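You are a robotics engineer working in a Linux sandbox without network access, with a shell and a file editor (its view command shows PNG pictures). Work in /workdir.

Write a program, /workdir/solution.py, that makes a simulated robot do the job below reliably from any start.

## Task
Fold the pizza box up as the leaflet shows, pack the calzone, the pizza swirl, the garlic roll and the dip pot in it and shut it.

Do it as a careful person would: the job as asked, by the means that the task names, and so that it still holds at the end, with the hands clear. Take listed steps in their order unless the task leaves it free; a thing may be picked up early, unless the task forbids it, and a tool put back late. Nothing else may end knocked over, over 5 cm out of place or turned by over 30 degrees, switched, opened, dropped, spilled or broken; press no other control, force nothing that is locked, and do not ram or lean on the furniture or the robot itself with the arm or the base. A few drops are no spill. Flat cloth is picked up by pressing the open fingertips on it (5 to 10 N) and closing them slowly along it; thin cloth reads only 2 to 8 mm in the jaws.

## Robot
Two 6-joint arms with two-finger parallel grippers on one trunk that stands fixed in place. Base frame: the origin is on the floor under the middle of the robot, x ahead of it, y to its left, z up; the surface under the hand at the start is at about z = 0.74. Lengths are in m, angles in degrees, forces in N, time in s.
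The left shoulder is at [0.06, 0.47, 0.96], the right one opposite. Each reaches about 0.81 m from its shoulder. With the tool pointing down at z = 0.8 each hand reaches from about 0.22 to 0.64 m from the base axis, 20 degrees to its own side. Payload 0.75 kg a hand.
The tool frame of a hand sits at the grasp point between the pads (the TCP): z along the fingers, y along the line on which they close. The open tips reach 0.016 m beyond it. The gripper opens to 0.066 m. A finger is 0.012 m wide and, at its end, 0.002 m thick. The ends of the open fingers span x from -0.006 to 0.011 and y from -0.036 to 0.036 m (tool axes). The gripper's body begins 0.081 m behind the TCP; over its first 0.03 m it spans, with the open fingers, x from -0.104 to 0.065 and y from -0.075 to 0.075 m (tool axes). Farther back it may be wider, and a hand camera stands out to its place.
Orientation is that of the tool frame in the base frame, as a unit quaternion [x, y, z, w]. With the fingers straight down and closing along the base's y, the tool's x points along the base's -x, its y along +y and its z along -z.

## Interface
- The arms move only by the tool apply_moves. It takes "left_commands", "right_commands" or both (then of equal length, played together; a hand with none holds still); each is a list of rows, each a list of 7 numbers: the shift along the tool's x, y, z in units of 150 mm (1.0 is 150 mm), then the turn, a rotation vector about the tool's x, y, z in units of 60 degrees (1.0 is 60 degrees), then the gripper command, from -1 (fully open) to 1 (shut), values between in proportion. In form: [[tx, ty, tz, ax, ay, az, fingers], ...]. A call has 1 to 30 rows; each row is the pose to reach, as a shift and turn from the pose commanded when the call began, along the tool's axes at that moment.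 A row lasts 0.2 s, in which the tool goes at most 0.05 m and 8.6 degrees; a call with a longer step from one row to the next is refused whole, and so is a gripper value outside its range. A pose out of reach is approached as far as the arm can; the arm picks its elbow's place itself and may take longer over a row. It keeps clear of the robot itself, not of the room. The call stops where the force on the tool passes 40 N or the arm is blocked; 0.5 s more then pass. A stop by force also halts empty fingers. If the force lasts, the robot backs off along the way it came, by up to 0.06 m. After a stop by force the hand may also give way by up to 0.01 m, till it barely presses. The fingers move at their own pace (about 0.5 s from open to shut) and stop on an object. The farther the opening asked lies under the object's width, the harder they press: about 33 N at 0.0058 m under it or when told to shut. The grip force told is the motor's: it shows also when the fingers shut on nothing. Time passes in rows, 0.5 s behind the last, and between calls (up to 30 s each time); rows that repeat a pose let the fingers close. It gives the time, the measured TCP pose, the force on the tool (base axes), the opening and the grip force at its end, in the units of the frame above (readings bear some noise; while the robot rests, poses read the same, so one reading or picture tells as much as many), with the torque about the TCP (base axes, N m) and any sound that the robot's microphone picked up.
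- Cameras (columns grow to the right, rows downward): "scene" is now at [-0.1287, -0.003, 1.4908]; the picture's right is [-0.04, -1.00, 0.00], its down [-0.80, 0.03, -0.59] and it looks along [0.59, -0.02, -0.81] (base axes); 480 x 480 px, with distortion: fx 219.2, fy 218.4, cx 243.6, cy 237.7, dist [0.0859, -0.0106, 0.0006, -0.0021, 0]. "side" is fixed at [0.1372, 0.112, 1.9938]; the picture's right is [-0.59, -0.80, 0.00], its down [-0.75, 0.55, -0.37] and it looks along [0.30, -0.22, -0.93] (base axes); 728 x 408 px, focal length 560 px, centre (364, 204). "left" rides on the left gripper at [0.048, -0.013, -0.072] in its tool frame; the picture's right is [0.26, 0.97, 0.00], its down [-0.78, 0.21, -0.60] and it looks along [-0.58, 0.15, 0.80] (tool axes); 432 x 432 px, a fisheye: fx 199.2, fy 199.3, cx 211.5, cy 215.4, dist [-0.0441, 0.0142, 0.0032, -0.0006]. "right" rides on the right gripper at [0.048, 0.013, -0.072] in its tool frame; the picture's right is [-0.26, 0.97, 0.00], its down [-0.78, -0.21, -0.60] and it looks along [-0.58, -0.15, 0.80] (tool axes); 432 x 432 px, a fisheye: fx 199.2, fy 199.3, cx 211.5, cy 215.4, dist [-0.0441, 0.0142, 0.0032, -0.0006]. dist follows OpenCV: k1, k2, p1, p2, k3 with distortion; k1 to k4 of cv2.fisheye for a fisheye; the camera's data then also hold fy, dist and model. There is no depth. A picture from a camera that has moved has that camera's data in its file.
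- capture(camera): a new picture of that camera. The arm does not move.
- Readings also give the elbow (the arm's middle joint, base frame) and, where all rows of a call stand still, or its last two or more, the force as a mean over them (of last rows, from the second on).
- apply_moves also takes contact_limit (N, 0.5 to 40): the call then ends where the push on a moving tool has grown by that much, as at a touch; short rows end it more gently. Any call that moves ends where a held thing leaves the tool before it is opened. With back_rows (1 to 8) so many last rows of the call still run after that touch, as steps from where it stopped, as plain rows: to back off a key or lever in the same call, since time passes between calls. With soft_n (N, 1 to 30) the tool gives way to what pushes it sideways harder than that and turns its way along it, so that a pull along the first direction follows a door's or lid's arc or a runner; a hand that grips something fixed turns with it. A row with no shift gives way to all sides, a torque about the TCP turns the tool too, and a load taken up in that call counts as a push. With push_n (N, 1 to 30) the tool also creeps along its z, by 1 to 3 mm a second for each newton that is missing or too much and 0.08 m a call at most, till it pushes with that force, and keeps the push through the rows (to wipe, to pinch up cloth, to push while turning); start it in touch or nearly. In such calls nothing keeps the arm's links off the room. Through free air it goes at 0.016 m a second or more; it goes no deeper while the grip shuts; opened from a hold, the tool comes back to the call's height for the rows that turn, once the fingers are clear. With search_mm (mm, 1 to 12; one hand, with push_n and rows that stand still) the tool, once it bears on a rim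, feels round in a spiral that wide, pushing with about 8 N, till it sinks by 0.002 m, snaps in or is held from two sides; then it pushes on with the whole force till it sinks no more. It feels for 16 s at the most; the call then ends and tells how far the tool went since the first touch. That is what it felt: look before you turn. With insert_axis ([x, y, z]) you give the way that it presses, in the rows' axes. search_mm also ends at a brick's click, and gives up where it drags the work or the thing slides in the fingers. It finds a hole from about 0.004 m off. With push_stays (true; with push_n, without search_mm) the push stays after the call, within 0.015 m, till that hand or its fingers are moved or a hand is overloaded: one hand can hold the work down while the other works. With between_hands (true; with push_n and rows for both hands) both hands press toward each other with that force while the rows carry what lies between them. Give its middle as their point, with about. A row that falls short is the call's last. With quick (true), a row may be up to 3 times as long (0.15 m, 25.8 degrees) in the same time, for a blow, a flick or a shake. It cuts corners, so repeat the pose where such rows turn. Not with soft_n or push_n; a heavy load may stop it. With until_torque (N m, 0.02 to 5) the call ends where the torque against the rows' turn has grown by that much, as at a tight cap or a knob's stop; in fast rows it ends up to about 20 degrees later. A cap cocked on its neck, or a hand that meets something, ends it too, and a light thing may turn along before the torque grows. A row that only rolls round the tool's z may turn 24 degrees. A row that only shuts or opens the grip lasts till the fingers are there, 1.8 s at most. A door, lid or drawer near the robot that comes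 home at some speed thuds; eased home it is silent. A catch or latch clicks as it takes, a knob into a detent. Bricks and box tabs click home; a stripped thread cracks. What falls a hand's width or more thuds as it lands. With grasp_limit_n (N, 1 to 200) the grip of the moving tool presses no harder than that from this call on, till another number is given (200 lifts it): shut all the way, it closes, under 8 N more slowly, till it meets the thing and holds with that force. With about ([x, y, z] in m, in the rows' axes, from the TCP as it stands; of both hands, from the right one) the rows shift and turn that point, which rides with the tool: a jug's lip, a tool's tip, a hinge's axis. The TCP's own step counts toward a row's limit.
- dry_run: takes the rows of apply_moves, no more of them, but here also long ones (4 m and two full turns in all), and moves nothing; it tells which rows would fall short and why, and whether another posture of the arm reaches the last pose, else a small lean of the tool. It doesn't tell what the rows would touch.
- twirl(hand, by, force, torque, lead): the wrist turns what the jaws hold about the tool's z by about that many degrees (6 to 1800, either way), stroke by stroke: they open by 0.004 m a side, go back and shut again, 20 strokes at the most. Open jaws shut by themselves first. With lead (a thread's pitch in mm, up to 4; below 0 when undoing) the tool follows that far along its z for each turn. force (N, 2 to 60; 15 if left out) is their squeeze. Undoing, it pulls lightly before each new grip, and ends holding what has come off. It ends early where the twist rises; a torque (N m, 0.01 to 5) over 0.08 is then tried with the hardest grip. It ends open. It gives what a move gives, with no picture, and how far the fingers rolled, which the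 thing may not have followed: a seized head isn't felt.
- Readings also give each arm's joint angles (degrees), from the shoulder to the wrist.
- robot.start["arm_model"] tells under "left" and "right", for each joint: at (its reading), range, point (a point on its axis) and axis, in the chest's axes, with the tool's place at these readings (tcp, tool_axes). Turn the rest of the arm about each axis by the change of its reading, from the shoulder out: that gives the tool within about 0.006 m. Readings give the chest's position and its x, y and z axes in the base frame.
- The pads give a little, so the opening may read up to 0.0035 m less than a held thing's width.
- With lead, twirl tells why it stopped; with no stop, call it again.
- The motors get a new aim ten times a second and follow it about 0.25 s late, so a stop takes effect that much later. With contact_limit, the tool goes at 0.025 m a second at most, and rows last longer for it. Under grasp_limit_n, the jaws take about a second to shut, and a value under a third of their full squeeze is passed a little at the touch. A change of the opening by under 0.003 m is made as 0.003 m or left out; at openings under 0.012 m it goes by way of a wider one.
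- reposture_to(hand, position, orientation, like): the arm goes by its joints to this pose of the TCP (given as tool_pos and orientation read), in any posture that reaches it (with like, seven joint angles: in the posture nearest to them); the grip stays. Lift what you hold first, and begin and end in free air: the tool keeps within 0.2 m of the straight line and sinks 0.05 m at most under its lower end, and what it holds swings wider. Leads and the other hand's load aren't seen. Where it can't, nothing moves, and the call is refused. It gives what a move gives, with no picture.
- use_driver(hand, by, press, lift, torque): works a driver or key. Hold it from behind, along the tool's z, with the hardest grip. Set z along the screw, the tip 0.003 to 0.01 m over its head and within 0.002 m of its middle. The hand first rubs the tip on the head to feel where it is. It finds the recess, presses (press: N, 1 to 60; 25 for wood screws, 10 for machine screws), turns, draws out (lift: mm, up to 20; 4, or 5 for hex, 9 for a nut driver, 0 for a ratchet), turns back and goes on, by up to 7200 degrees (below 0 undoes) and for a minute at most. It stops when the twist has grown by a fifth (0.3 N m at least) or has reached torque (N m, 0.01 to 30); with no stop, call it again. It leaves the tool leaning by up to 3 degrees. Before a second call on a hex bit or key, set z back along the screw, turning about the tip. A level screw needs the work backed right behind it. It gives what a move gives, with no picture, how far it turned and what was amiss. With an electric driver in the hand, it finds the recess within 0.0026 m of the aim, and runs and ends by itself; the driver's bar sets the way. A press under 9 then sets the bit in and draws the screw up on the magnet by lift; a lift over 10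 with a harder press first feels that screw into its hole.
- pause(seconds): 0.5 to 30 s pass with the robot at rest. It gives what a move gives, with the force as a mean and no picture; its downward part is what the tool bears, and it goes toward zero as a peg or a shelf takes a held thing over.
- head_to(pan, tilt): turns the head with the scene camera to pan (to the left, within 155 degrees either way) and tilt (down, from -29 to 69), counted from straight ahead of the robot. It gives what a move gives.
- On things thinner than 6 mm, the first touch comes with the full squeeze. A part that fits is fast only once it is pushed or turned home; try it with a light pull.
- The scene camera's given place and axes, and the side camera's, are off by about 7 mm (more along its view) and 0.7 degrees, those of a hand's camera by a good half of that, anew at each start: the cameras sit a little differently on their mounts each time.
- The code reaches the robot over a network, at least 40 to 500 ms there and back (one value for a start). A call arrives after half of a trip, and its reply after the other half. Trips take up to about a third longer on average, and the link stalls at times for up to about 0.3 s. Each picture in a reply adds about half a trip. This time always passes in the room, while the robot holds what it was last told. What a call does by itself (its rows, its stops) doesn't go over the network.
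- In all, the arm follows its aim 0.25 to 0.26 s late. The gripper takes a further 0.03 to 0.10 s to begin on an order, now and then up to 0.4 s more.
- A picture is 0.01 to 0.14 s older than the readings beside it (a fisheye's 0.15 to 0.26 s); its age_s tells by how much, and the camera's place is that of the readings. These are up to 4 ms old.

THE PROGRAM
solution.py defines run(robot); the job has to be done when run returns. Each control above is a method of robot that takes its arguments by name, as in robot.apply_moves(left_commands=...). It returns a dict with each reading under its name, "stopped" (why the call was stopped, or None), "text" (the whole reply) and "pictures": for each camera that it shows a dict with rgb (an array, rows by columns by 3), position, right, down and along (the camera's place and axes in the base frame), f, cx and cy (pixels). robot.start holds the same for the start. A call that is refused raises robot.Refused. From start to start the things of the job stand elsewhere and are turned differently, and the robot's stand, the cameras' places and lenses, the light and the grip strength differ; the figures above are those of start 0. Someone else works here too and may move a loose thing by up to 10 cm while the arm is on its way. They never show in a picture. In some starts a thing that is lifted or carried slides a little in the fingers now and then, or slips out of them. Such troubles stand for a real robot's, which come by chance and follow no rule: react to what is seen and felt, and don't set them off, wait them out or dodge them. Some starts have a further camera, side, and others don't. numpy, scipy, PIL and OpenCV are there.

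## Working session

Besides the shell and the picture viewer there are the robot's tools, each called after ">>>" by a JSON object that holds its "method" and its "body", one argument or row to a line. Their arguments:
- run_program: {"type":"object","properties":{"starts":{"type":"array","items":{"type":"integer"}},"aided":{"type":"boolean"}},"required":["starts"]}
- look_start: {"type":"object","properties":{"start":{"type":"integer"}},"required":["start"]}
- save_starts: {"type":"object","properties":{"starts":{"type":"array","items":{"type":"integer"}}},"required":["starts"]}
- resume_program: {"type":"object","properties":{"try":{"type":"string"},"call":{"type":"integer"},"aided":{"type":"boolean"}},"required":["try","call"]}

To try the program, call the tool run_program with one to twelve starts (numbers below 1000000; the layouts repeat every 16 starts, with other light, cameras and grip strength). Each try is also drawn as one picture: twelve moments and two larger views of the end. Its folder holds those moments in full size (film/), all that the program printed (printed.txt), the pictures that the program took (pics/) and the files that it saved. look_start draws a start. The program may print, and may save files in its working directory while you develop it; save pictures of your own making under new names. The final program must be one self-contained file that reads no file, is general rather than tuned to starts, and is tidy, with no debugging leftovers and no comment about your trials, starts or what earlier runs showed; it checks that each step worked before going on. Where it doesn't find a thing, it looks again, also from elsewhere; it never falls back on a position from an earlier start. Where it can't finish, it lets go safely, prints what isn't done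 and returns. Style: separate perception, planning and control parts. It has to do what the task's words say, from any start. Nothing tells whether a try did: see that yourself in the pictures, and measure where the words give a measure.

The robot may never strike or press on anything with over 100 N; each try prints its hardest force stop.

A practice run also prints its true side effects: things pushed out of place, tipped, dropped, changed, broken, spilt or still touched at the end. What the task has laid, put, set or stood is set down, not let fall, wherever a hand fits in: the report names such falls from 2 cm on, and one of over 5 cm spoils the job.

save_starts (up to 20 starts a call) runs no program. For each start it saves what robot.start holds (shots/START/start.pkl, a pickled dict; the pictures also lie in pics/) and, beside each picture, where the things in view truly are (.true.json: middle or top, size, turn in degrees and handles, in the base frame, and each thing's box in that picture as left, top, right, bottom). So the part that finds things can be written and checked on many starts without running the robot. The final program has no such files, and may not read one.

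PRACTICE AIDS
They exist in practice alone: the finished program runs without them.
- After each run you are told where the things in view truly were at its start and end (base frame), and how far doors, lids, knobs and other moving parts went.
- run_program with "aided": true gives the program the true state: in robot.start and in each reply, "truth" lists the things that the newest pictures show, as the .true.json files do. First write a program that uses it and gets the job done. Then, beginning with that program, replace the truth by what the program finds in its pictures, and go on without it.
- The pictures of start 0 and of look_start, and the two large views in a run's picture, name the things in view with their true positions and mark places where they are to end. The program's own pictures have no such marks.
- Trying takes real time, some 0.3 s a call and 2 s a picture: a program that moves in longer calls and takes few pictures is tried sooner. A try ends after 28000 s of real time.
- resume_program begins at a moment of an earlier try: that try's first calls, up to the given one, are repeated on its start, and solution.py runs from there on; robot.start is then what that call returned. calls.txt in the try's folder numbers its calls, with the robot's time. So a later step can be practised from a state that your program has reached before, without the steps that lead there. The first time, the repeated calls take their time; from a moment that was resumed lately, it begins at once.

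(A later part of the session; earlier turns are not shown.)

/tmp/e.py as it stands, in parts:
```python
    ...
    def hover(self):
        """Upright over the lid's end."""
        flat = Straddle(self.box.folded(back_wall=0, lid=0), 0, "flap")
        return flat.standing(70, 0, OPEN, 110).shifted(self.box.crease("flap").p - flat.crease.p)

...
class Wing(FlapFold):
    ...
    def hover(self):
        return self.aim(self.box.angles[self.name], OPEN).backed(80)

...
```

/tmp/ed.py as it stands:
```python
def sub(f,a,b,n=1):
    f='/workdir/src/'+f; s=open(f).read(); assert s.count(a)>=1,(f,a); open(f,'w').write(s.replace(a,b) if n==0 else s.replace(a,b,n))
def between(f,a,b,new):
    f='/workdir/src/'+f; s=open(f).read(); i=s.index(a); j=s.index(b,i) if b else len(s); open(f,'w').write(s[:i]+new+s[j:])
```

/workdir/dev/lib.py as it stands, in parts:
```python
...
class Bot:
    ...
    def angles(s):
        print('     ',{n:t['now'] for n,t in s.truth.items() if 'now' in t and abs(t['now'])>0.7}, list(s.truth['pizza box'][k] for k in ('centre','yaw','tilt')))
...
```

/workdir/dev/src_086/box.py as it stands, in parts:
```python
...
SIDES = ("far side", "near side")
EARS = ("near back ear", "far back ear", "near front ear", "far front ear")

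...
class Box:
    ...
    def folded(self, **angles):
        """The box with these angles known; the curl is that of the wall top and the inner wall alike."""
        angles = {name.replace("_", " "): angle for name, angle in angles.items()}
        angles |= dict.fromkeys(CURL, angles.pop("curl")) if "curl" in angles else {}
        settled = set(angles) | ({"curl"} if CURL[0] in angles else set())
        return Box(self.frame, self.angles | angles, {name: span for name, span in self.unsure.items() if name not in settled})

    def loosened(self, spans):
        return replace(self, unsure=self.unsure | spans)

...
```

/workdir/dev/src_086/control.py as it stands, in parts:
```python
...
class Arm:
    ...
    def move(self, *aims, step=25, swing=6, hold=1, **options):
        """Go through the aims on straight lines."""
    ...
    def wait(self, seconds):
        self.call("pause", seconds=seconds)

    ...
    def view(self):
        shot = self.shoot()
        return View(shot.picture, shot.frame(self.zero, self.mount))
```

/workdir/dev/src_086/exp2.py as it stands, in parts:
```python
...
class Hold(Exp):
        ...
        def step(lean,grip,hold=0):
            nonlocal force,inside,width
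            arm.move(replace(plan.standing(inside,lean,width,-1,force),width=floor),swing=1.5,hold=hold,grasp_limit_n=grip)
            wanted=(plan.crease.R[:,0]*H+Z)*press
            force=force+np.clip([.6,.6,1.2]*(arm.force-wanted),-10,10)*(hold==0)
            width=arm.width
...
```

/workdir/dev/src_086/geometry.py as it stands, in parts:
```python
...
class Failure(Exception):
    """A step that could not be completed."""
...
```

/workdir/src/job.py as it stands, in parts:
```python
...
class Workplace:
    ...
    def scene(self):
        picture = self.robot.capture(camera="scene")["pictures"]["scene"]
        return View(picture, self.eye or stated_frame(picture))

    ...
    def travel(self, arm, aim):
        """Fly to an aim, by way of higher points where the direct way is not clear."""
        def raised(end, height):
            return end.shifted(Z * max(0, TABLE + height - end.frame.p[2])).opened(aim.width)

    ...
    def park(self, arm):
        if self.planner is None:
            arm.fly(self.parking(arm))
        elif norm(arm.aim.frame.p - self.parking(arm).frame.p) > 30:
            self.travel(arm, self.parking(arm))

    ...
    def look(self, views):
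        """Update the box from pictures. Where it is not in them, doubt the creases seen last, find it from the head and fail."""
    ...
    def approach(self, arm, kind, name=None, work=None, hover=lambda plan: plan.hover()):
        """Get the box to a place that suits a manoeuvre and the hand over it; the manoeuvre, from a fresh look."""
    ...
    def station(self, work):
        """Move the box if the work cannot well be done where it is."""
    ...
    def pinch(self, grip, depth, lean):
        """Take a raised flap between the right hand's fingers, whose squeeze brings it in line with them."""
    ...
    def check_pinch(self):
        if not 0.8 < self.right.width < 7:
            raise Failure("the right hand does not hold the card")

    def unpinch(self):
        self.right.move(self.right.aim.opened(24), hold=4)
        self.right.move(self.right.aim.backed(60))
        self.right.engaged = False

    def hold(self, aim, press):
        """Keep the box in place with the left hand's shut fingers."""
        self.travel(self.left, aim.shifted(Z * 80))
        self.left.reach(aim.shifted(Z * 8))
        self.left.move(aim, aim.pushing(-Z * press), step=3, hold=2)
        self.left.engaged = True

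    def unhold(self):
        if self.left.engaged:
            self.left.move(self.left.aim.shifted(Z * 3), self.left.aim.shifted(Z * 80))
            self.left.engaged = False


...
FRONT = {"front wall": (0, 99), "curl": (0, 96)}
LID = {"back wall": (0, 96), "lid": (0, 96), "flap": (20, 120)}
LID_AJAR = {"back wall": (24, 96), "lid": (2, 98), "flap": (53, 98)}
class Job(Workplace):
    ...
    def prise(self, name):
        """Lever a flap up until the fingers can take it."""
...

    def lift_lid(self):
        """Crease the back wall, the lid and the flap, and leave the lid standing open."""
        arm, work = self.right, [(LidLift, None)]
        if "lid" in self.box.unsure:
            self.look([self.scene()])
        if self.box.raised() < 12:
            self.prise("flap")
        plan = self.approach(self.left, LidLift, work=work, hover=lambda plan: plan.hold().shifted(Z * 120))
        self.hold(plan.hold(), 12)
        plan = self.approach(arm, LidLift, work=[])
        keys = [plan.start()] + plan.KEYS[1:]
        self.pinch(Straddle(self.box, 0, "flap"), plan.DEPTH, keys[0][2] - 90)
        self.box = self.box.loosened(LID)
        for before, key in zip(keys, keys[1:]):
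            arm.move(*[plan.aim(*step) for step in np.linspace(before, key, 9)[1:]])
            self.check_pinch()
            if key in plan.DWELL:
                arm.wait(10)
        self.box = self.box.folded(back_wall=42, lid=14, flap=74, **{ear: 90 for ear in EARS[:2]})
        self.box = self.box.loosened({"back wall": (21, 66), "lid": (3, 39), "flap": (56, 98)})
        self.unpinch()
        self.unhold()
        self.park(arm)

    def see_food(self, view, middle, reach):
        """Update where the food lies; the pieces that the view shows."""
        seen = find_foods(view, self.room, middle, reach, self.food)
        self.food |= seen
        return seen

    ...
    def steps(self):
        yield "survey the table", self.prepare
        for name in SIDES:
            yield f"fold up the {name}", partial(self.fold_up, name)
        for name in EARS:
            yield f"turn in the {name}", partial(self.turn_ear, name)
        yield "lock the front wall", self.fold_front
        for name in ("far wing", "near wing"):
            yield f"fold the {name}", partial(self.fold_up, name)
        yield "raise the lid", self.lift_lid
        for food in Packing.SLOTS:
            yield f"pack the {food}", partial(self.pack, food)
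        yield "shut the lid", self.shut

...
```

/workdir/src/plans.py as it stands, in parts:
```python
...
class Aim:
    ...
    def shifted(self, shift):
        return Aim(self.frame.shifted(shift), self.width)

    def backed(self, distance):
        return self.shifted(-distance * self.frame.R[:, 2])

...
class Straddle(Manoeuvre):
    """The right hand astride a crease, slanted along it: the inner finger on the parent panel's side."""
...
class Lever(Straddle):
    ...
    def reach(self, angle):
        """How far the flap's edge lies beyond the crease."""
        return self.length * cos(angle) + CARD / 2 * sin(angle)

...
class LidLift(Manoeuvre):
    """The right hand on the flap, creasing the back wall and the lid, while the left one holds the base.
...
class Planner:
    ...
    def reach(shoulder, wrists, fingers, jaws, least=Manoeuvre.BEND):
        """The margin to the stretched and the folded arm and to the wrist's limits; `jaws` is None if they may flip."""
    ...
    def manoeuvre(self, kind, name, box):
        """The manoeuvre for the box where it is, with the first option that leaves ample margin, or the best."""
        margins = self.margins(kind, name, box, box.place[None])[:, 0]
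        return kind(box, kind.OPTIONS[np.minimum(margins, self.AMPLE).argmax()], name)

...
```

```bash
cd /workdir; cat src/vision.py; cat src/devjob.py
```

```text
from box import *

# ---------------------------------------------------------------------------
# Perception: pictures, and the box's edges in them
# ---------------------------------------------------------------------------

SPACING, DOUBT, SHARP = 5.0, 0.2, 50.0


def stated_frame(picture):
    axes = Rotation.from_matrix(np.array([picture[key] for key in ("right", "down", "along")]).T).as_matrix()
    return Frame(axes, 1000 * np.array(picture["position"]))


def nudge(values):
    """A small correction from three shifts and three turns."""
    return Frame(turn(values[3:6]), values[:3])


class View:
    """A picture and its camera's frame: x to the right, y down, z along the line of sight."""

    def __init__(self, picture, frame):
        self.picture, self.frame = picture, frame
        self.rgb = np.asarray(picture["rgb"], np.float32)
        grey = self.rgb.mean(2)
        dark = cv2.morphologyEx(np.uint8(grey < 0.38 * np.percentile(grey, 92)), cv2.MORPH_OPEN, np.ones((5, 5)))
        self.usable = 1.0 - cv2.dilate(dark, np.ones((7, 7)))
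        self.shade = np.log(self.rgb @ np.float32([0, 0.35, 0.65]) + 20)
        self.slopes = {}

    def project(self, points, frame=None):
        frame, lens = frame or self.frame, self.picture
        x, y, z = np.moveaxis((points - frame.p) @ frame.R, -1, 0)
        k = list(lens.get("dist", [])) + [0] * 5
        if lens.get("model") == "fisheye":
            radius = np.hypot(x, y) + 1e-9
            angle = np.minimum(np.arctan2(radius, z), 1.7)
            a2 = angle * angle
            scale = angle * (1 + a2 * (k[0] + a2 * (k[1] + a2 * (k[2] + a2 * k[3])))) / radius
            x, y = x * scale, y * scale
        else:
            x, y = x / np.maximum(z, 1), y / np.maximum(z, 1)
            r2 = np.minimum(x * x + y * y, 4)
            scale = 1 + r2 * (k[0] + r2 * (k[1] + r2 * k[4]))
            x, y = (x * scale + 2 * k[2] * x * y + k[3] * (r2 + 2 * x * x),
                    y * scale + 2 * k[3] * x * y + k[2] * (r2 + 2 * y * y))
        return np.stack([lens["f"] * x + lens["cx"], lens.get("fy", lens["f"]) * y + lens["cy"]], -1)

    @staticmethod
    def at(image, pixels):
        """The image's values at a two-dimensional array of pixels; zero outside it."""
        return cv2.remap(image.astype(np.float32, copy=False), pixels.astype(np.float32), None, cv2.INTER_LINEAR)

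    def darkening(self, pixels, normals, blur):
        """How fast the picture darkens along the normals, and how fast it changes across them."""
        if blur not in self.slopes:
            smooth = cv2.GaussianBlur(self.shade, (0, 0), blur)
            self.slopes[blur] = np.dstack([g * self.usable * blur for g in np.gradient(smooth)[::-1]])
        slope = self.at(self.slopes[blur], pixels)
        return (-slope[..., 0] * normals[..., 0] - slope[..., 1] * normals[..., 1],
                np.abs(slope[..., 0] * normals[..., 1] - slope[..., 1] * normals[..., 0]))

    def from_above(self, xs, ys, height=0.0):
        """A level plane as seen in this picture, x along the rows: colours, and where they can be used."""
        pixels = self.project(np.stack(np.meshgrid(xs, ys, [TABLE + height], indexing="ij"), -1)[:, :, 0])
        return self.at(self.rgb, pixels), self.at(self.usable, pixels) > 0.99


def inside(outline, points):
    """Which of the points lie within a polygon."""
    a = np.asarray(outline, float)
    b = np.roll(a, -1, 0)
    x, y = points[..., :1], points[..., 1:2]
    crossing = a[:, 0] + (y - a[:, 1]) * (b[:, 0] - a[:, 0]) / (b[:, 1] - a[:, 1] + 1e-12)
    return (((a[:, 1] > y) != (b[:, 1] > y)) & (x < crossing)).sum(-1) % 2 == 1


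def outline_samples():
    """Points round every panel of the blank: its number, the point, the outward direction and the crease, if on one."""
    samples = []
    for number, (name, panel) in enumerate(PANELS.items()):
        joined = {other: other for other in PANELS if PANELS[other].parent == name}
        joined |= {panel.parent: name} if panel.parent else {}
        corners = np.array(panel.outline, float)
        for a, b in zip(corners, np.roll(corners, -1, 0)):
            count = int(norm(b - a) / SPACING)
            for point in np.linspace(a, b, 2 * count + 1)[1::2]:
                out = unit([b[1] - a[1], a[0] - b[0]])
                out = -out if inside(corners, point + 0.5 * out) else out
                crease = [c for other, c in joined.items() if inside(PANELS[other].outline, point + 0.5 * out)]
                samples.append((number, [*point, 0], [*out, 0], crease[0] if crease else ""))
    return [np.array(column) for column in zip(*samples)]


def placed(box, panels, flat):
    """Where points of the flat blank are now, each on the panel with the given number."""
    frames = box.placements().values()
    R, p = np.array([frame.R for frame in frames]), np.array([frame.p for frame in frames])
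    return np.einsum("nij,nj->ni", R[panels], flat) + p[panels]


class Edges:
    """The edges of a box's known panels that a camera can see.

    Their normals point to the side that should be darker: off a flat panel, into a raised one.
    `either` is the weight of the opposite contrast.
    """

    PANEL, POINT, OUT, CREASE = outline_samples()

    def __init__(self, box, view, without=()):
        frames, names = box.placements(), box.known()
        known = np.isin(list(PANELS), names)
        creases = [name for name in names[1:] if box.angles[name] > SHARP and name not in without]
        chosen = known[self.PANEL] & np.isin(self.CREASE, [""] + creases)
        self.panel, self.flat, out, cut = self.PANEL[chosen], self.POINT[chosen], self.OUT[chosen], self.CREASE[chosen] == ""
        eyes = np.array([frame.inverse()(view.frame.p) for frame in frames.values()])
        raised = np.array([frame.R[2, 2] < 0.9 for frame in frames.values()])[self.panel]
        inner = eyes[self.panel, 2] > CARD / 2
        rim = raised & (cut | ~inner) & (((eyes[self.panel] - self.flat) * out).sum(1) > 0)
        self.flat[:, 2] = CARD * (inner != rim)
        self.flat[inner & ~cut] -= CARD / 2 * out[inner & ~cut]
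        self.either = 0.7 * (raised | ~cut)
        darker = np.where(rim[:, None], np.outer(2 * inner - 1, Z), out * (1 - 2 * raised[:, None]))
        points = self.points(box)
        pixels = view.project(points)
        along, inward = (view.project(self.points(box, way)) - pixels for way in (np.cross(out, Z), darker))
        self.scale = np.linalg.norm(along, axis=1)
        normals = along[:, ::-1] * [1, -1] / (self.scale[:, None] + 1e-9)
        self.normals = normals * np.where((normals * inward).sum(1, keepdims=True) < 0, -1, 1)
        seen = self.scale > 0.08
        for number in np.flatnonzero(known):
            frame, outline = frames[list(PANELS)[number]], list(PANELS.values())[number].outline
            start, ends = eyes[number] - Z * CARD / 2, (points - frame.p) @ frame.R - Z * CARD / 2
            behind = np.flatnonzero((start[2] * ends[:, 2] < 0) & (self.panel != number))
            share = start[2] / (start[2] - ends[behind, 2:])
            seen[behind] &= ~inside(outline, start + share * (ends[behind] - start))
        self.keep(seen)

    def keep(self, chosen):
        for key in ("panel", "flat", "either", "normals", "scale"):
            setattr(self, key, getattr(self, key)[chosen])
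        return self

    def points(self, box, offset=0.0):
        return placed(box, self.panel, self.flat + offset)

    def evidence(self, view, pixels, blur, spin=0.0):
        """How far the picture speaks for or against each edge at these pixels (one row per guess)."""
        along, across = view.darkening(pixels, self.normals @ turn(Z * spin)[:2, :2], blur)
        strength = np.maximum(np.maximum(along, -self.either * along) - across, 0)
        return strength / (strength + 0.03) - DOUBT * view.at(view.usable, pixels)

    def shares(self, pixels):
        """Edges that fall on the same line of the picture share its evidence."""
        i, j = cKDTree(pixels).query_pairs(7, output_type="ndarray").T
        apart, normals = pixels[j] - pixels[i], self.normals[i]
        across, along = (apart * normals).sum(1), apart[:, 0] * normals[:, 1] - apart[:, 1] * normals[:, 0]
        same = ((np.abs(across) < 2) & (np.abs(along) < SPACING / 2 * self.scale[i])
                & (np.abs((normals * self.normals[j]).sum(1)) > 0.9))
        return 1 / (1 + np.bincount(np.r_[i[same], j[same]], minlength=len(pixels)))

    def match(self, view, pixels, reach):
        """Where each edge is found within `reach` pixels, and whether it is found at all."""
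        offsets = np.arange(-reach - 0.5, reach + 0.6, 0.5)
        rows = pixels[None] + offsets[:, None, None] * self.normals
        along, across = view.darkening(rows, self.normals, 0.8)
        strength = np.maximum(along, -self.either * along)
        peaks = (strength[1:-1] >= strength[:-2]) & (strength[1:-1] > strength[2:]) & (strength > across)[1:-1]
        merit = peaks * np.minimum(strength[1:-1], 0.08) * np.exp(-(offsets[1:-1, None] / reach) ** 2)
        best, column = 1 + merit.argmax(0), np.arange(len(pixels))
        before, peak, after = (strength[best + i, column] for i in (-1, 0, 1))
        shift = offsets[best] + 0.25 * (before - after) / np.minimum(before - 2 * peak + after, -1e-9)
        found = (merit.max(0) > 0) & (peak > 0.012)
        return pixels + np.where(found, shift, 0)[:, None] * self.normals, found


def solve(residuals, start, spread, rounds=4, centre=None, softness=0.6):
    """Robust Gauss-Newton on pixel residuals, with a prior of the given spread about `centre`."""
    values, spread = np.array(start, float), np.asarray(spread, float)
    centre = np.array(start if centre is None else centre, float)
    for _ in range(rounds):
        errors = residuals(values)
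        J = np.stack([(residuals(values + step) - errors) * 1e3 for step in np.diag(spread) * 1e-3], 1)
        change = np.zeros(len(values))
        for _ in range(6):
            weights = 1 / (1 + ((errors + J @ change) / softness) ** 2)
            change = -np.linalg.solve(J.T @ (J * weights[:, None]) + np.eye(len(values)),
                                      J.T @ (weights * errors) + (values - centre) / spread)
        values = values + change * spread
    return values


def likely_places(box, views, reach, spin, step, count):
    """The box moved to where its edges fit best, within `reach` millimetres and `spin` degrees; the best first."""
    grid = np.arange(-reach, reach + step / 2, step)
    shifts = np.stack(np.meshgrid(grid, grid, [0]), -1).reshape(-1, 1, 3)
    turns = np.linspace(-spin, spin, 1 + 2 * math.ceil(spin / step * 2.5))
    scores, pivot = np.zeros((len(turns), len(shifts))), None
    for view in views:
        edges = Edges(box, view)
        if len(edges.panel):
            edges.keep(slice(None, None, 1 + len(edges.panel) // 300))
            points, blur = edges.points(box), max(1.0, round(0.7 * step * np.median(edges.scale)))
            pivot = np.average(points, 0, edges.scale ** 2) if pivot is None else pivot
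            for i, angle in enumerate(turns):
                pixels = view.project(Frame.about(pivot, Z * angle)(points) + shifts)
                scores[i] += edges.evidence(view, pixels, blur, angle).sum(1)
    if pivot is None:
        return [box]
    cube = scores.reshape(len(turns), len(grid), -1)
    peaks = np.flatnonzero(cube == maximum_filter(cube, 3))
    return [replace(box, frame=(Frame.about(pivot, Z * turns[i]) @ box.frame).shifted(shifts[j, 0]))
            for i, j in zip(*np.unravel_index(peaks[np.argsort(-scores.flat[peaks])[:count]], scores.shape))]


def search_place(box, views, reach, spin, step):
    return likely_places(box, views, reach, spin, step, 1)[0]


def merit(box, views, without=()):
    """How well a box explains the pictures, leaving out the lines of some creases."""
    total = 0.0
    for view in views:
        edges = Edges(box, view, without)
        if len(edges.panel):
            pixels = view.project(edges.points(box))
            total += edges.evidence(view, pixels[None], 1.0)[0] @ edges.shares(pixels)
    return total


def refine(box, views, creases=(), reaches=(3, 2, 1.5)):
    """The box with its place and the named creases fitted to the edges nearby."""
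    def changed(values):
        guess = box.folded(**{name: box.angle(name) + value for name, value in zip(creases, values[3:])})
        return replace(guess, frame=box.frame @ Frame(turn(Z * values[2]), [*values[:2], 0]))

    def residuals(values):
        guess = changed(values)
        return np.concatenate([((view.project(edges.points(guess)) - found) * edges.normals).sum(1)
                               for view, edges, found in matches])

    values = np.zeros(3 + len(creases))
    for reach in reaches:
        matches = [(view, *matched(changed(values), view, reach)) for view in views]
        values = solve(residuals, values, [10, 10, 3] + [2] * len(creases), 2, 0 * values, reach / 3)
    return changed(values)


def matched(box, view, reach):
    """The box's edges that are found in a view, and the pixels where they are."""
    edges = Edges(box, view)
    if not len(edges.panel):
        return edges, np.zeros((0, 2))
    pixels, found = edges.match(view, view.project(edges.points(box)), reach)
    return edges.keep(found), pixels[found]


def support(box, views):
    """How many points of the box's edges are in sight, and the share of them that the pictures confirm."""
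    hits = [np.zeros(0, bool)]
    for view in views:
        edges = Edges(box, view)
        if len(edges.panel):
            pixels = view.project(edges.points(box))
            hits.append(edges.match(view, pixels, 1.5)[1][view.at(view.usable, pixels[None])[0] > 0.99])
    hits = np.concatenate(hits)
    return len(hits), hits.sum() / max(len(hits), 1)


def find_blank(view):
    """The flat blank, wherever it lies in front of the robot."""
    guesses = [search_place(Box(Frame(turn(Z * yaw), [380, -170, TABLE])), [view], 220, 15, 10) for yaw in (-30, 0, 30)]
    fits = [refine(search_place(guess, [view], 12, 4, 3), [view], reaches=(2.5, 1.5)) for guess in guesses]
    return max(fits, key=lambda box: np.prod(support(box, [view])))


def likely_folds(box, views, name, without):
    """The box with one unsure crease at each angle that fits better than its neighbours, and how well."""
    guesses = [box.folded(**{name: angle}) for angle in np.arange(box.unsure[name][0], box.unsure[name][1] + 1, 3)]
    merits = [merit(guess, views, without) - 0.03 * abs(guess.angle(name) - box.angle(name)) for guess in guesses]
    return [(value, guess) for value, top, guess in zip(merits, maximum_filter(merits, 3), guesses) if value == top]


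def locate(box, views, wide):
    """The box at the place where its known panels fit best."""
    places = [box] + likely_places(box, views, *((120, 24, 8) if wide else (32, 6, 4)), 4)
    places = [refine(search_place(place, views, 6, 2, 1.5), views) for place in places]
    return max(places, key=lambda place: merit(place, views) - 0.1 * norm(place.place - box.place))


def track(box, views, wide=False, least=0.62):
    """The box as the pictures show it, with its unsure creases settled, or None if they confirm too few edges.

    An unsure lid may hide the known panels, so the box is then also sought in the shape that it is believed to have.
    """
    believed = [locate(replace(box, unsure={}), views, wide)] if "lid" in box.unsure else []
    guesses = [locate(box, views, wide)] + [box.at(guess.place) for guess in believed]
    without = [part for name, span in box.unsure.items() if span[0] <= SHARP for part in (CURL if name == "curl" else [name])]
    for name in sorted(box.unsure, key=lambda name: list(PANELS).index(CURL[0] if name == "curl" else name)):
        folds = [fold for guess in guesses for fold in likely_folds(guess, views, name, without)]
        guesses = [guess for _, guess in sorted(folds, key=lambda fold: -fold[0])[:4]]
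    fits = [refine(guess, views, list(box.unsure), (2, 1.5)) for guess in guesses + believed]
    best = max(fits, key=lambda fit: merit(fit, views, without))
    count, share = support(best, views)
    return best if count > 50 and share > least else None
from job import *
from aided import *
import traceback
class Dev(Job):
    def note(self,*a):
        with open('detail.txt','a') as f: print('%d t%.0f'%(self.robot.calls,self.robot.clock),*a,file=f)
    def keep(self,kind,*data):
        with open('data.pkl','ab') as f: pickle.dump((kind,self.robot.calls,*data),f)
    def look(self,views):
        t=truebox(self.robot); cr=[n for k in self.box.unsure for n in(CURL if k=='curl' else[k])]; before=self.box
        self.keep('look',[(v.picture,v.frame) for v in views],self.box,t)
        super().look(views)
        e=self.box.place-t.place; e[2]=(e[2]+180)%360-180
        bad=norm(e*[1,1,3])>14 or any(abs(self.box.angles[n]-t.angles[n])>14 for n in cr)
        self.note('look',len(views),'at',t.place,'moved',t.place-before.place,'err',e,*['%s %.0f(%+.0f)'%(SHORT[TN.get(n,n)],t.angles[n],self.box.angles[n]-t.angles[n]) for n in cr],'BAD'*bad)
    def see_food(self,view,middle,reach):
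        T={n:self.robot.truth[n] for n in FOODS if n in self.robot.truth}
        P={n:Frame(turn(Z*t['yaw']),[1000*t['centre'][0],1000*t['centre'][1],1000*t['foot_top_z'][0]]) for n,t in T.items()}
        self.keep('foods',view.picture,view.frame,middle,reach,self.room,self.box,P,T)
        seen=super().see_food(view,middle,reach)
        self.note('foods',*['%s %s e%.0f'%(n[:3],p.p.round(),norm(p.p-P[n].p) if n in P else -1) for n,p in seen.items()]); return seen
    def lies_ready(self,food,plan):
        t=self.robot.truth[food]; r=super().lies_ready(food,plan); t=self.robot.truth[food]
        self.keep('ready',self.robot.log[-1][3]['pictures']['left'],self.left.zero,self.left.mount,food,plan,self.room,t,self.left.reply)
        self.note('ready',food,r,'off %.0f'%norm(1000*np.array(t['centre'][:2])-plan.place.p[:2])); return r
    def carry_food(self,plan,goal):
        r=super().carry_food(plan,goal)
        if not r: print('LOST',self.robot.calls)
        return r
    def lever(self,plan):
        a=truebox(self.robot); c=self.robot.calls
        try: super().lever(plan)
        finally:
            b=truebox(self.robot); top=max([0]+[t.get('now',0) for cc,n,k,r in self.robot.log if cc>c for t in r.get('truth') or [] if t['name'].endswith(TN[plan.name])])
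            self.note('lever from %d %s %.0f>%.0f>%.0f'%(c,SHORT[TN[plan.name]],a.angles[plan.name],top,b.angles[plan.name]),'d %.0f %.0f %.0f'%tuple(b.place-a.place))
    def station(self,work):
        g=self.better_place(work)
        if g is not None: self.note('station',work[0][0].__name__,self.box.place,'->',g.place)
        super().station(work)
def drive(robot,resume=None,until=99,cls=Dev,fresh=False,step=None,tries=3):
    spy=Spy(robot)
    if resume: job,first=restore(spy,'/workdir/runs/'+resume); job.__class__=cls
    else: job,first=cls(spy),0
    if fresh:
        spy.calls=fresh
        for a in job.arms: a.reply=robot.start; a.restart(a.width)
        job.box=truebox(spy)
    job.food=getattr(job,'food',{}); job.filled=getattr(job,'filled',False); job.doubts=getattr(job,'doubts',{}); job.misses=0
    for a in job.arms: a.adrift=getattr(a,'adrift',False)
    if step is not None: first=step
    try:
        for k,(label,step) in enumerate(job.steps()):
            if k<first: continue
            if k>=until: break
            for attempt in range(tries):
                try: step(); break
                except Failure as e:
                    where=[f.name for f in traceback.extract_tb(e.__traceback__)][1:4]
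                    job.note('FAIL',label,e,where,spy.state()); print('FAIL',label,spy.calls,str(e)[:70],where[-1])
                    job.clear()
                    if attempt==tries-1: return
            job.note(spy.state()); job.note('done',label); checkpoint(spy,(job,k+1),str(k+1))
            if k==0 and not resume: job.keep('room',job.room,job.box,job.eye,job.scene().picture); checkpoint(spy,(job,k+1),str(k+1))
        else: job.clear()
    except Exception: print(traceback.format_exc()[-900:])
    finally:
        spy._w=[]; spy.show('END '+label)
        spy.log=[(c,n,k,{a:b for a,b in r.items() if a not in('pictures','arm_model')}) for c,n,k,r in spy.log]; spy.save()
```

View /workdir/start0/pics/000_scene.png

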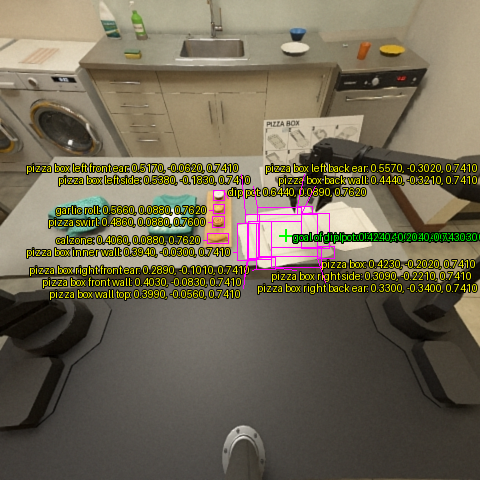

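```bash
cd /workdir; ls pics | head -50; ls dev; ls /tmp/*.png | grep -i leaf; cat dev/mock.py; cat src/aided.py src/harness.py
```

```text
__pycache__
build.py
camlib.py
data.py
evalfood.py
evaltrack.py
flatfit.py
fooddata.py
hh.py
kin.py
lagdata.py
lev.py
lev2.py
lev3.py
lev4.py
lib.py
lib0.py
log.py
mock.py
model.py
mont.py
showfood.py
showtrack.py
solution_086.py
src_086
strokes.py
tips.py
tq.py
import sys,pickle,os; sys.path.insert(0,'/workdir/src')
from devjob import *
os.chdir('/tmp')
class Fake:
    class Refused(Exception): pass
    def __init__(s,st):
        s.start=st; s.state={k:v for k,v in st.items() if k not in('pictures','truth')}; s.t=0; s.calls=0; s.clock=0; s.held={'left':None,'right':None}
        chest=Frame(p=1000*np.array(st['chest position'])); s.kin={h:Kinematics(st['arm_model'][h],chest) for h in('left','right')}
    def apply_moves(s,**kw):
        s.calls+=1
        for h in('left','right'):
            rows=kw.get(h+'_commands')
            if not rows: continue
            assert len(rows)<=30
            f=Frame(Rotation.from_quat(s.state[h+'_orientation']).as_matrix(),1000*np.array(s.state[h+'_tool_pos'])); J=np.array(s.state[h+'_joint angles']); q=J[Kinematics.JOINTS]
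            for r in rows:
                g=f@Frame(turn(60*np.array(r[3:6])),150*np.array(r[:3])); q,ok=s.kin[h].inverse(g,q)
                if not ok: print('  mock: row out of reach',h,g.p.round())
            s.clock+=0.2*len(rows)+0.7
            J[Kinematics.JOINTS]=q; w=(1-r[6])*33
            s.state={**s.state,h+'_orientation':Rotation.from_matrix(g.R).as_quat(),h+'_tool_pos':g.p/1000,h+'_joint angles':J,h+'_grip_width':max(w,3 if h=='right' else 45*getattr(s,'full',0))/1000,h+'_finger_force':30,h+'_ft_force':[0,0,22],h+'_torque':[0,0,0]}
        return {**s.state,'stopped':None,'text':''}
    def pause(s,seconds): s.clock+=seconds; return {**s.state,'stopped':None,'text':''}
Arm.view=lambda s: None
class Mock(Job):
    def prepare(s):
        s.room,s.box=s.given; s.planner=Planner(s.room,[a.shoulder for a in s.arms])
        for a in s.arms: a.fly(s.parking(a))
        for a in s.arms:
            for aim in calibration_poses(a,s.box,s.room): s.travel(a,aim)
            s.park(a)
    def look(s,views): s.robot.clock+=1; s.looks+=len(views); s.box=replace(s.box,unsure={})
    def lever(s,plan):
        Arm.contact_force=lambda a:np.array([0,0,26.])+plan.crease.R[:,0]*5; super().lever(plan); s.box=s.box.folded(**{plan.name:s.box.angles[plan.name]+21}).loosened({plan.name:(0,1)})
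        if plan.name.endswith('side'): s.box=s.box.folded(**{plan.name.replace('side',e):-30 for e in('front ear','back ear')})
    def scene(s): return None
    def lies_ready(s,f,p): return True
    def seat_tabs(s,a): super().seat_tabs(a); s.left.clicks+=2
    def scoop(s,p,h): super().scoop(p,h); s.box=s.box.folded(front_wall=46).loosened(FRONT)
    def see_food(s,view,middle,reach):
        P={f:(Packing(s.box,0).slot(f) if f in s.done else s.room.board_frame@Frame(turn(Z*(-84)),[-120+80*k,0,0])) for k,f in enumerate(FOODS)}
        seen={f:p for f,p in P.items() if norm((p.p-middle)[:2])<reach}; s.food|=seen; return seen
    def carry_food(s,plan,goal):
        s.robot.full=True; r=super().carry_food(plan,goal); s.robot.full=False; s.done.add(list(FOODS)[len(s.done)]); return r
    def approach(s,arm,kind,name=None,*a,**k):
        plan=super().approach(arm,kind,name,*a,**k)
        if not(kind in(Straddle,Handle,Slide)):
            hull=np.array([x.hull() for l in plan.poses() for x in l]); m=s.planner.rate([(kind,name)],s.box,s.box.place[None])[0]
            corners=np.vstack([frame(np.c_[PANELS[n].outline,np.zeros(len(PANELS[n].outline))]) for b in plan.states() for n,frame in b.placements().items()])
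            if m<8: s.low[kind.__name__[:5]+' '+(name or'')]='%.0f(p%.0f h%.0f b%.0f)'%(m,s.room.surroundings(hull).min(),s.room.clearance(hull).min(),s.room.clearance(corners).min())
        return plan
    def station(s,work):
        if s.better_place(work) is not None: s.moves+=work[0][0].__name__[:2]+' '
        super().station(work)
R=pickle.load(open('/tmp/rooms.pkl','rb'))
R={n:(R[n][0],Box(R[n][1].frame,R[n][1].angles)) for n in range(16)}
for n in (list(map(int,sys.argv[1:])) or range(16)):
    st=pickle.load(open(f'/workdir/shots/{n}/start.pkl','rb')); f=Fake(st); j=Mock(f); j.given=R[n]; j.looks=0; j.done=set(); j.moves=''; j.low={}; t0=time.time()
    for label,step in j.steps():
        try: step()
        except Failure as e: print(n,'FAIL',label,e,j.box.place.round(),[x.name+':%d'%x.lineno for x in traceback.extract_tb(e.__traceback__)][1:4]); break
    print(n,'calls',f.calls,'sim %.0f'%f.clock,'looks',j.looks,'moves',j.moves,'cpu %.0f'%(time.time()-t0),'\n    ',*['%s %s;'%x for x in j.low.items()])
from box import *
from harness import *
TN={'near side':'right side','far side':'left side','near front ear':'right front ear','far front ear':'left front ear','near back ear':'right back ear','far back ear':'left back ear','near wing':'right lid wing','far wing':'left lid wing','flap':'lid flap'}
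def now(spy,name): return spy.truth.get(TN.get(name,name),{}).get('now',0.)
def truebox(spy):
    t=spy.truth['pizza box']; c=1000*np.array(t['centre']); yaw=t['yaw']+180
    fresh={x['name'].replace('pizza box ',''):x for x in spy.log[-1][3].get('truth') or []}
    a,b=[fresh.get(n) for n in('right side','left side')]
    if a and b:
        d=np.array(b['pivot'])-a['pivot']; y2=atan2(d[1],d[0]); yaw+=np.clip((y2-yaw+180)%360-180,-.5,.5)
    b=Box(Frame(turn(Z*yaw),[c[0],c[1],TABLE]))
    for n in b.angles: b.angles[n]=now(spy,n)
    return b
import pickle, time, os, sys
from geometry import *
np.set_printoptions(precision=1,suppress=True,linewidth=200)
CAL={9:dict(right=([-0.54,-0.44,0.73,1.77,-0.61,-4.25],[-8.59,-4.99,6.49,-0.28,-0.01,-0.03]),left=([-0.53,-0.06,0.13,0.78,0.65,1.22],[5.79,0.39,-4.85,-0.53,-0.04,-0.1])),
     3:dict(right=([0.63,0.14,0.25,-1.82,-0.63,4.88],[4.2,0.44,-6.61,0.12,-0.7,0.15]),left=([1.49,0.87,-0.95,-3.57,-0.87,-0.87],[3.47,1.76,-4.98,-0.38,0.15,0.3]))}
SHORT={'right side':'nS','left side':'fS','right front ear':'nFE','left front ear':'fFE','right back ear':'nBE','left back ear':'fBE','front wall':'FW','wall top':'WT','inner wall':'IW','back wall':'BW','lid':'LID','right lid wing':'nW','left lid wing':'fW','lid flap':'FL'}
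class Spy:
    def __init__(s,robot,calls=0):
        s.r=robot; s.start=robot.start; s.Refused=robot.Refused; s.calls=calls; s.truth={}; s.log=[]; s.t0=time.time(); s.clock=0; s.note('start',{},robot.start)
    def note(s,name,kw,r):
        for t in r.get('truth') or []: s.truth[t['name'].replace('pizza box ','')]=t
        s.clock=r.get('clock',s.clock); s.log.append((s.calls,name,kw,r))
        L=['STOP '+r['stopped'][:110]] if r.get('stopped') else []
        L+=['TEXT '+l[:110] for l in r.get('text','').split('\n') if any(k in l for k in('sound','heard','short','clear of'))]
        for l in L: print(s.calls,l,file=open('detail.txt','a'))
    def __getattr__(s,name):
        if name.startswith('_'): raise AttributeError(name)
        def f(**kw):
            r=getattr(s.r,name)(**kw); s.calls+=1; s.note(name,kw,r); return r
        return f
    def state(s):
        t=s.truth.get('pizza box')
        if not t: return ''
        return ' '.join('%s=%.0f'%(SHORT.get(n,n),t['now']) for n,t in s.truth.items() if 'now' in t and abs(t['now'])>0.9)+' box %d %d %d yaw %d tilt %d'%(*[round(1000*v) for v in t['centre']],(t['yaw']+360)%360-180,t['tilt'])
    def show(s,tag,a=None):
        x=''
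        if a: f=a.frame; x='%s e%s r%s F%s w%.1f/%.0f'%(a.name[0],f.p-a.aim.frame.p,turn_vector(f.R@a.aim.frame.R.T),np.round(a.force).astype(int),a.width,a.sensed('finger_force'))
        st=s.state(); w=st.split(' box ')[0].split(); new=[k for k in w if k not in getattr(s,'_w',[])]; s._w=w
        print('%d t%.0f %s'%(s.calls,s.clock,tag),x,'|',' '.join(new),'box',st.split(' box ')[-1])
    def save(s):
        pickle.dump(s.log,open('log.pkl','wb')); print('wall',round(time.time()-s.t0))
class P(pickle.Pickler):
    def persistent_id(s,o): return 'robot' if isinstance(o,Spy) else None
class U(pickle.Unpickler):
    def persistent_load(s,i): return s.spy
def checkpoint(spy,job,name):
    P(open(f'ck_{name}.pkl','wb')).dump((spy.calls,spy.truth,job))
def restore(spy,path):
    u=U(open(path,'rb')); u.spy=spy; spy.calls,truth,job=u.load(); spy.truth={**truth,**spy.truth}; return job
```

```bash
cd /workdir; ls start0 start0/pics; ls /tmp/*.png | head -80 | tr '\n' ' '; python - <<'E'
import cv2,glob
im=cv2.imread('shots/0/pics/000_scene.png') if glob.glob('shots/0/pics/000_scene.png') else None
print(None if im is None else im.shape)
print(glob.glob('shots/0/*'),glob.glob('shots/0/pics/*'))
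E
```

```text
start0:
pics

start0/pics:
000_left.json
000_left.png
000_right.json
000_right.png
000_scene.json
000_scene.png
000_side.json
000_side.png
/tmp/a.png /tmp/b.png /tmp/m.png /tmp/r002.png /tmp/r005.png /tmp/r007.png /tmp/r010.png /tmp/scene.png /tmp/side0.png /tmp/side1.png (480, 480, 3)
['shots/0/start.pkl', 'shots/0/pics'] ['shots/0/pics/000_scene.png', 'shots/0/pics/000_left.json', 'shots/0/pics/000_left.png', 'shots/0/pics/000_side.true.json', 'shots/0/pics/000_scene.json', 'shots/0/pics/000_scene.true.json', 'shots/0/pics/000_right.true.json', 'shots/0/pics/000_right.png', 'shots/0/pics/000_left.true.json', 'shots/0/pics/000_side.json', 'shots/0/pics/000_right.json', 'shots/0/pics/000_side.png']
```

```bash
cd /workdir; ls runs | head -30 | tr '\n' ' '; ls runs/001*/pics runs/002*/pics 2>/dev/null | head -40 | tr '\n' ' '
```

```text
002_start0 003_start2 004_start2 005_start2 006_start2 007_start0 008_start9 009_start2 010_start2 011_start2 012_start2 013_start2 014_start11 014_start3 014_start9 015_start3 015_start9 016_start9 017_start9 018_start9 019_start9 020_start9 021_start9 022_start9 023_start9 024_start9 025_start9 026_start9 027_start9 028_start9 runs/002_start0/pics: 000_left.json 000_left.png 000_right.json 000_right.png 000_scene.json 000_scene.png 000_side.json 000_side.png 002_right.json 002_right.png 005_right.json 005_right.png 007_right.json 007_right.png 010_right.json 010_right.png 012_right.json 012_right.png 013_side.json 013_side.png 015_scene.json 015_scene.png 
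```

View /tmp/a.png

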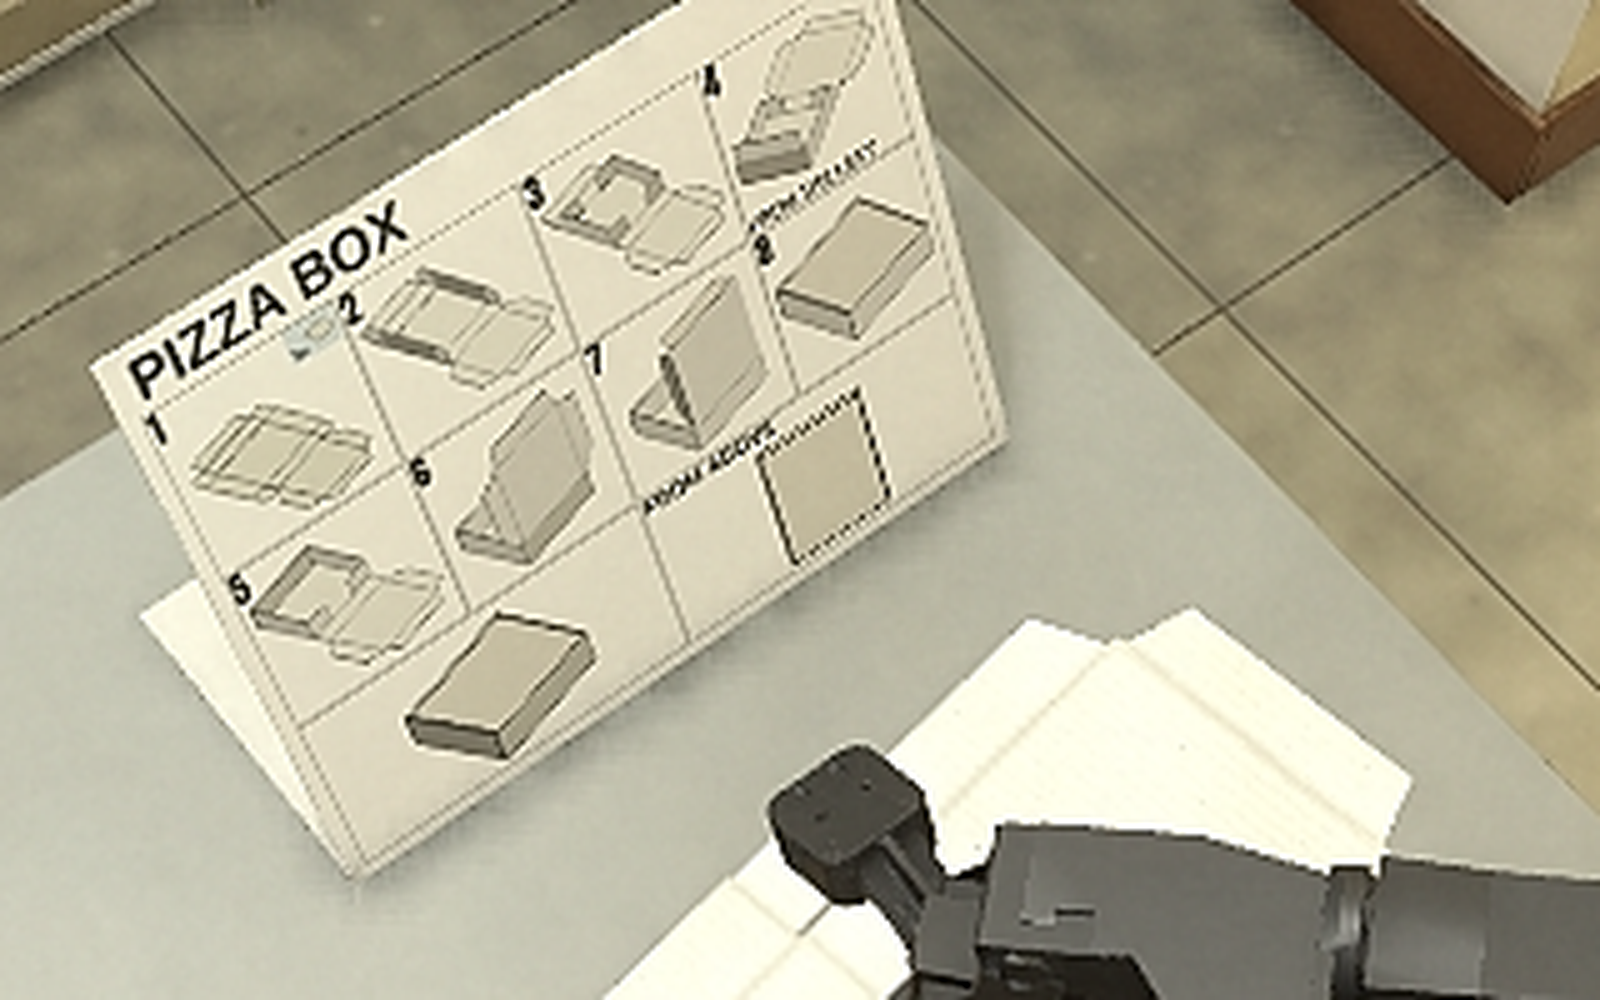

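```bash
cd /workdir; cat /tmp/ed.py; python - <<'E'
exec(open('/tmp/ed.py').read())
between('job.py','    def lift_lid(self):','    def see_food(','''    def approach_lid(self, kind, name, work):
        """With the left hand holding the base down, get the right one ready for a manoeuvre on the lid."""
        self.station(work)
        if not self.left.engaged:
            self.hold(self.approach(self.left, LidLift, work=work, hover=lambda plan: plan.hold().shifted(Z * 120)).hold(), 12)
        return self.approach(self.right, kind, name, [])

    def swing_lid(self, plan):
        """Take the lid by its flap and lead it through the keys of a manoeuvre."""
        keys = [plan.start()] + plan.KEYS[1:]
        self.pinch(Straddle(self.box, 0, "flap"), plan.DEPTH, keys[0][2] - 90)
        self.box = self.box.loosened(LID)
        for before, key in zip(keys, keys[1:]):
            self.right.move(*[plan.aim(*step[:3]) for step in np.linspace(before, key, 9)[1:]])
            self.check_pinch()
            if key[3]:
                self.right.wait(key[3])
        flap = keys[-1][2]
        self.box = self.box.folded(back_wall=42, lid=14, flap=flap, **{ear: 90 for ear in EARS[:2]})
        self.box = self.box.loosened(LID_OPEN | {"flap": (flap - 21, flap + 24)})
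        self.unpinch()

    def raise_lid(self):
        """Crease the back wall and the lid, so that the lid stands open."""
        for _ in range(3):
            if "lid" in self.box.unsure:
                self.travel(self.right, LidLift(self.box, 0).hover())
                self.look([self.right.view(), self.scene()])
            if self.box.raised() > 40 and self.box.angles["flap"] < 25:
                return
            if self.box.raised() < 12:
                self.prise("flap")
            self.swing_lid(self.approach_lid(LidLift, None, [(LidLift, None)]))
        raise Failure("the lid does not stay up")

    def fold_wing(self, name):
        """Roll a wing of the raised lid far enough in for it to spring back square."""
        arm, work = self.right, [(Wing, other) for other in WINGS[WINGS.index(name):]] + [(FlapFold, None)]
        for enough in (84, 84, 80, 76):
            plan = self.approach_lid(Wing, name, work)
            start = self.box.angles[name]
            if start >= enough:
                return
            self.box = self.box.loosened(LID_OPEN | {name: (start - 12, 106)})
            arm.reach(plan.aim(start, 46).backed(45))
            arm.reach(plan.aim(start, 46), step=12)
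            arm.move(plan.aim(start, 0), hold=5, grasp_limit_n=200)
            self.check_pinch()
            arm.move(*[plan.aim(angle, 0) for angle in np.linspace(start, plan.GOAL, 25)[1:]], swing=8)
            arm.wait(25)
            arm.move(*[plan.aim(angle, 0) for angle in np.linspace(plan.GOAL, 88, 10)[1:]], swing=8)
            self.box = self.box.folded(**{name: 88}).loosened({name: (55, 106)})
            self.unpinch()
        raise Failure(f"the {name} does not stay turned in")

    def fold_flap(self):
        for enough in (62, 62, 55):
            plan = self.approach_lid(FlapFold, None, [(FlapFold, None)])
            if self.box.angles["flap"] >= enough:
                self.unhold()
                return self.park(self.right)
            self.swing_lid(plan)
        raise Failure("the flap does not stay turned in")

''')
sub('job.py','''        for name in ("far wing", "near wing"):
            yield f"fold the {name}", partial(self.fold_up, name)
        yield "raise the lid", self.lift_lid
''','''        yield "raise the lid", self.raise_lid
        for name in WINGS:
            yield f"turn in the {name}", partial(self.fold_wing, name)
        yield "turn in the flap", self.fold_flap
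''')
sub('job.py','LID = {"back wall": (0, 96), "lid": (0, 96), "flap": (20, 120)}','LID = {"back wall": (0, 96), "lid": (0, 96), "flap": (-30, 120)}\nLID_OPEN = {"back wall": (21, 66), "lid": (3, 39)}')
sub('box.py','EARS = (','WINGS = ("far wing", "near wing")\nEARS = (')
E
grep -n "def lift_lid\|def see_food\|def raise_lid" src/job.py; cat solution.py; ls runs/085_start83; grep done runs/085_start83/detail.txt
```

```text
def sub(f,a,b,n=1):
    f='/workdir/src/'+f; s=open(f).read(); assert s.count(a)>=1,(f,a); open(f,'w').write(s.replace(a,b) if n==0 else s.replace(a,b,n))
def between(f,a,b,new):
    f='/workdir/src/'+f; s=open(f).read(); i=s.index(a); j=s.index(b,i) if b else len(s); open(f,'w').write(s[:i]+new+s[j:])
529:    def raise_lid(self):
571:    def see_food(self, view, middle, reach):
import sys; sys.path.insert(0,'/workdir/src')
from devjob import *
def run(robot): drive(robot)
calls.txt
ck_1.pkl
ck_10.pkl
ck_11.pkl
ck_12.pkl
ck_13.pkl
ck_14.pkl
ck_15.pkl
ck_16.pkl
ck_2.pkl
ck_3.pkl
ck_4.pkl
ck_5.pkl
ck_6.pkl
ck_7.pkl
ck_8.pkl
ck_9.pkl
data.pkl
detail.txt
film
film.png
log.pkl
pics
printed.txt
solution.py
68 t130 done survey the table
224 t439 done fold up the far side
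356 t705 done fold up the near side
398 t790 done turn in the near back ear
417 t833 done turn in the far back ear
435 t879 done turn in the near front ear
479 t967 done turn in the far front ear
585 t1172 done lock the front wall
719 t1438 done fold the far wing
850 t1697 done fold the near wing
1012 t2017 done raise the lid
1066 t2123 done pack the calzone
1099 t2177 done pack the pizza swirl
1132 t2231 done pack the garlic roll
1165 t2286 done pack the dip pot
1227 t2391 done shut the lid
```

```bash
cd /workdir; (python dev/mock.py 0 1 2 3 4 5 6 7 > /tmp/m1.txt 2>&1 & python dev/mock.py 8 9 10 11 12 13 14 15 > /tmp/m2.txt 2>&1; wait); cat /tmp/m1.txt /tmp/m2.txt | cut -c1-260
```

```text
0 FAIL turn in the near wing the right arm cannot reach [ 346. -348.  914.] [ 386. -140.    4.] ['fold_wing:555', 'move:147']
0 calls 500 sim 1192 looks 64 moves Pr Ea Ea Se Li Wi  cpu 11 
     RollO  2(p0 h0 b25); LidLi  4(p97 h31 b65);
1 FAIL turn in the near wing the right arm cannot reach [ 347. -330.  914.] [ 380. -120.    6.] ['fold_wing:555', 'move:147']
1 calls 468 sim 1138 looks 62 moves Ea Ea Sc Wi  cpu 10 
     RollO  7(p2 h2 b37); LidLi  -6(p88 h32 b60);
2 calls 647 sim 1475 looks 76 moves Ea Ea Sc Li Pa  cpu 12 
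    
3 calls 680 sim 1532 looks 79 moves Pr Ea Ea Sc Li Wi Pa  cpu 16 
     LidLi  -16(p25 h1 b-4);
4 calls 659 sim 1498 looks 77 moves Pr Ea Ea Sc Li Pa  cpu 12 
    
5 calls 654 sim 1487 looks 77 moves Pr Ea Ea Sc Li Pa  cpu 12 
    
6 FAIL pack the calzone the right arm cannot reach [471. -28. 789.] [ 373. -160.    8.] ['pack:651', 'approach:46', 'approach:147']
6 calls 504 sim 1240 looks 66 moves Pr Ea Ea Sc Li Pa  cpu 10 
    
7 FAIL turn in the near wing the right arm cannot reach [ 347. -330.  914.] [ 380. -120.    6.] ['fold_wing:555', 'move:147']
7 calls 447 sim 1089 looks 60 moves Ea Wi  cpu 9 
     RollO  7(p2 h2 b37); LidLi  -6(p88 h32 b70);
8 calls 664 sim 1515 looks 78 moves Pr Ea Ea Sc Wi Pa  cpu 18 
     Ear near back ear 5(p0 h0 b10); Ear far back ear 7(p62 h2 b10); RollO  5(p0 h0 b15); LidLi  -37(p18 h15 b-8);
9 FAIL turn in the near wing the right arm cannot reach [ 347. -330.  914.] [ 380. -120.    6.] ['fold_wing:555', 'move:147']
9 calls 486 sim 1163 looks 63 moves Ea Ea Sc Li Wi  cpu 10 
     LidLi  -6(p88 h32 b78);
10 calls 678 sim 1530 looks 79 moves Pr Pr Ea Ea Sc Wi Pa  cpu 17 
     Ear near back ear 6(p12 h5 b4); Ear far back ear 5(p48 h0 b4); Ear near front ear 5(p0 h0 b4); RollO  -14(p-4 h-4 b13); Packi  6(p3 h3 b2); Closi  7(p11 h6 b2);
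11 calls 678 sim 1540 looks 79 moves Pr Pr Ea Ea Sc Wi Pa  cpu 16 
     Ear near back ear 8(p48 h28 b21); Ear far back ear 6(p127 h1 b21); Ear near front ear 5(p0 h0 b21); RollO  7(p2 h2 b16);
12 calls 628 sim 1431 looks 75 moves Ea Ea Sc Pa  cpu 14 
     RollO  1(p-1 h-1 b19);
13 calls 672 sim 1541 looks 79 moves Pr Ea Ea Sc Li Wi Pa  cpu 19 
     Ear near back ear 5(p0 h0 b29); Ear far back ear 6(p132 h1 b29); Ear near front ear 5(p0 h0 b29);
14 FAIL turn in the near wing the right arm cannot reach [ 360. -322.  914.] [ 400. -114.    4.] ['fold_wing:555', 'move:147']
14 calls 489 sim 1167 looks 63 moves Ea Ea Sc Li Wi  cpu 10 
     LidLi  -24(p111 h111 b98);
15 calls 686 sim 1548 looks 79 moves Pr Ea Ea Sc Ro Wi Pa  cpu 16 
     Ear near back ear 7(p2 h2 b3); Ear far back ear 8(p54 h5 b3); Ear near front ear 8(p20 h5 b3); Scoop  4(p7 h3 b2); RollO  -6(p-2 h-2 b25); LidLi  -33(p18 h3 b-8);
```

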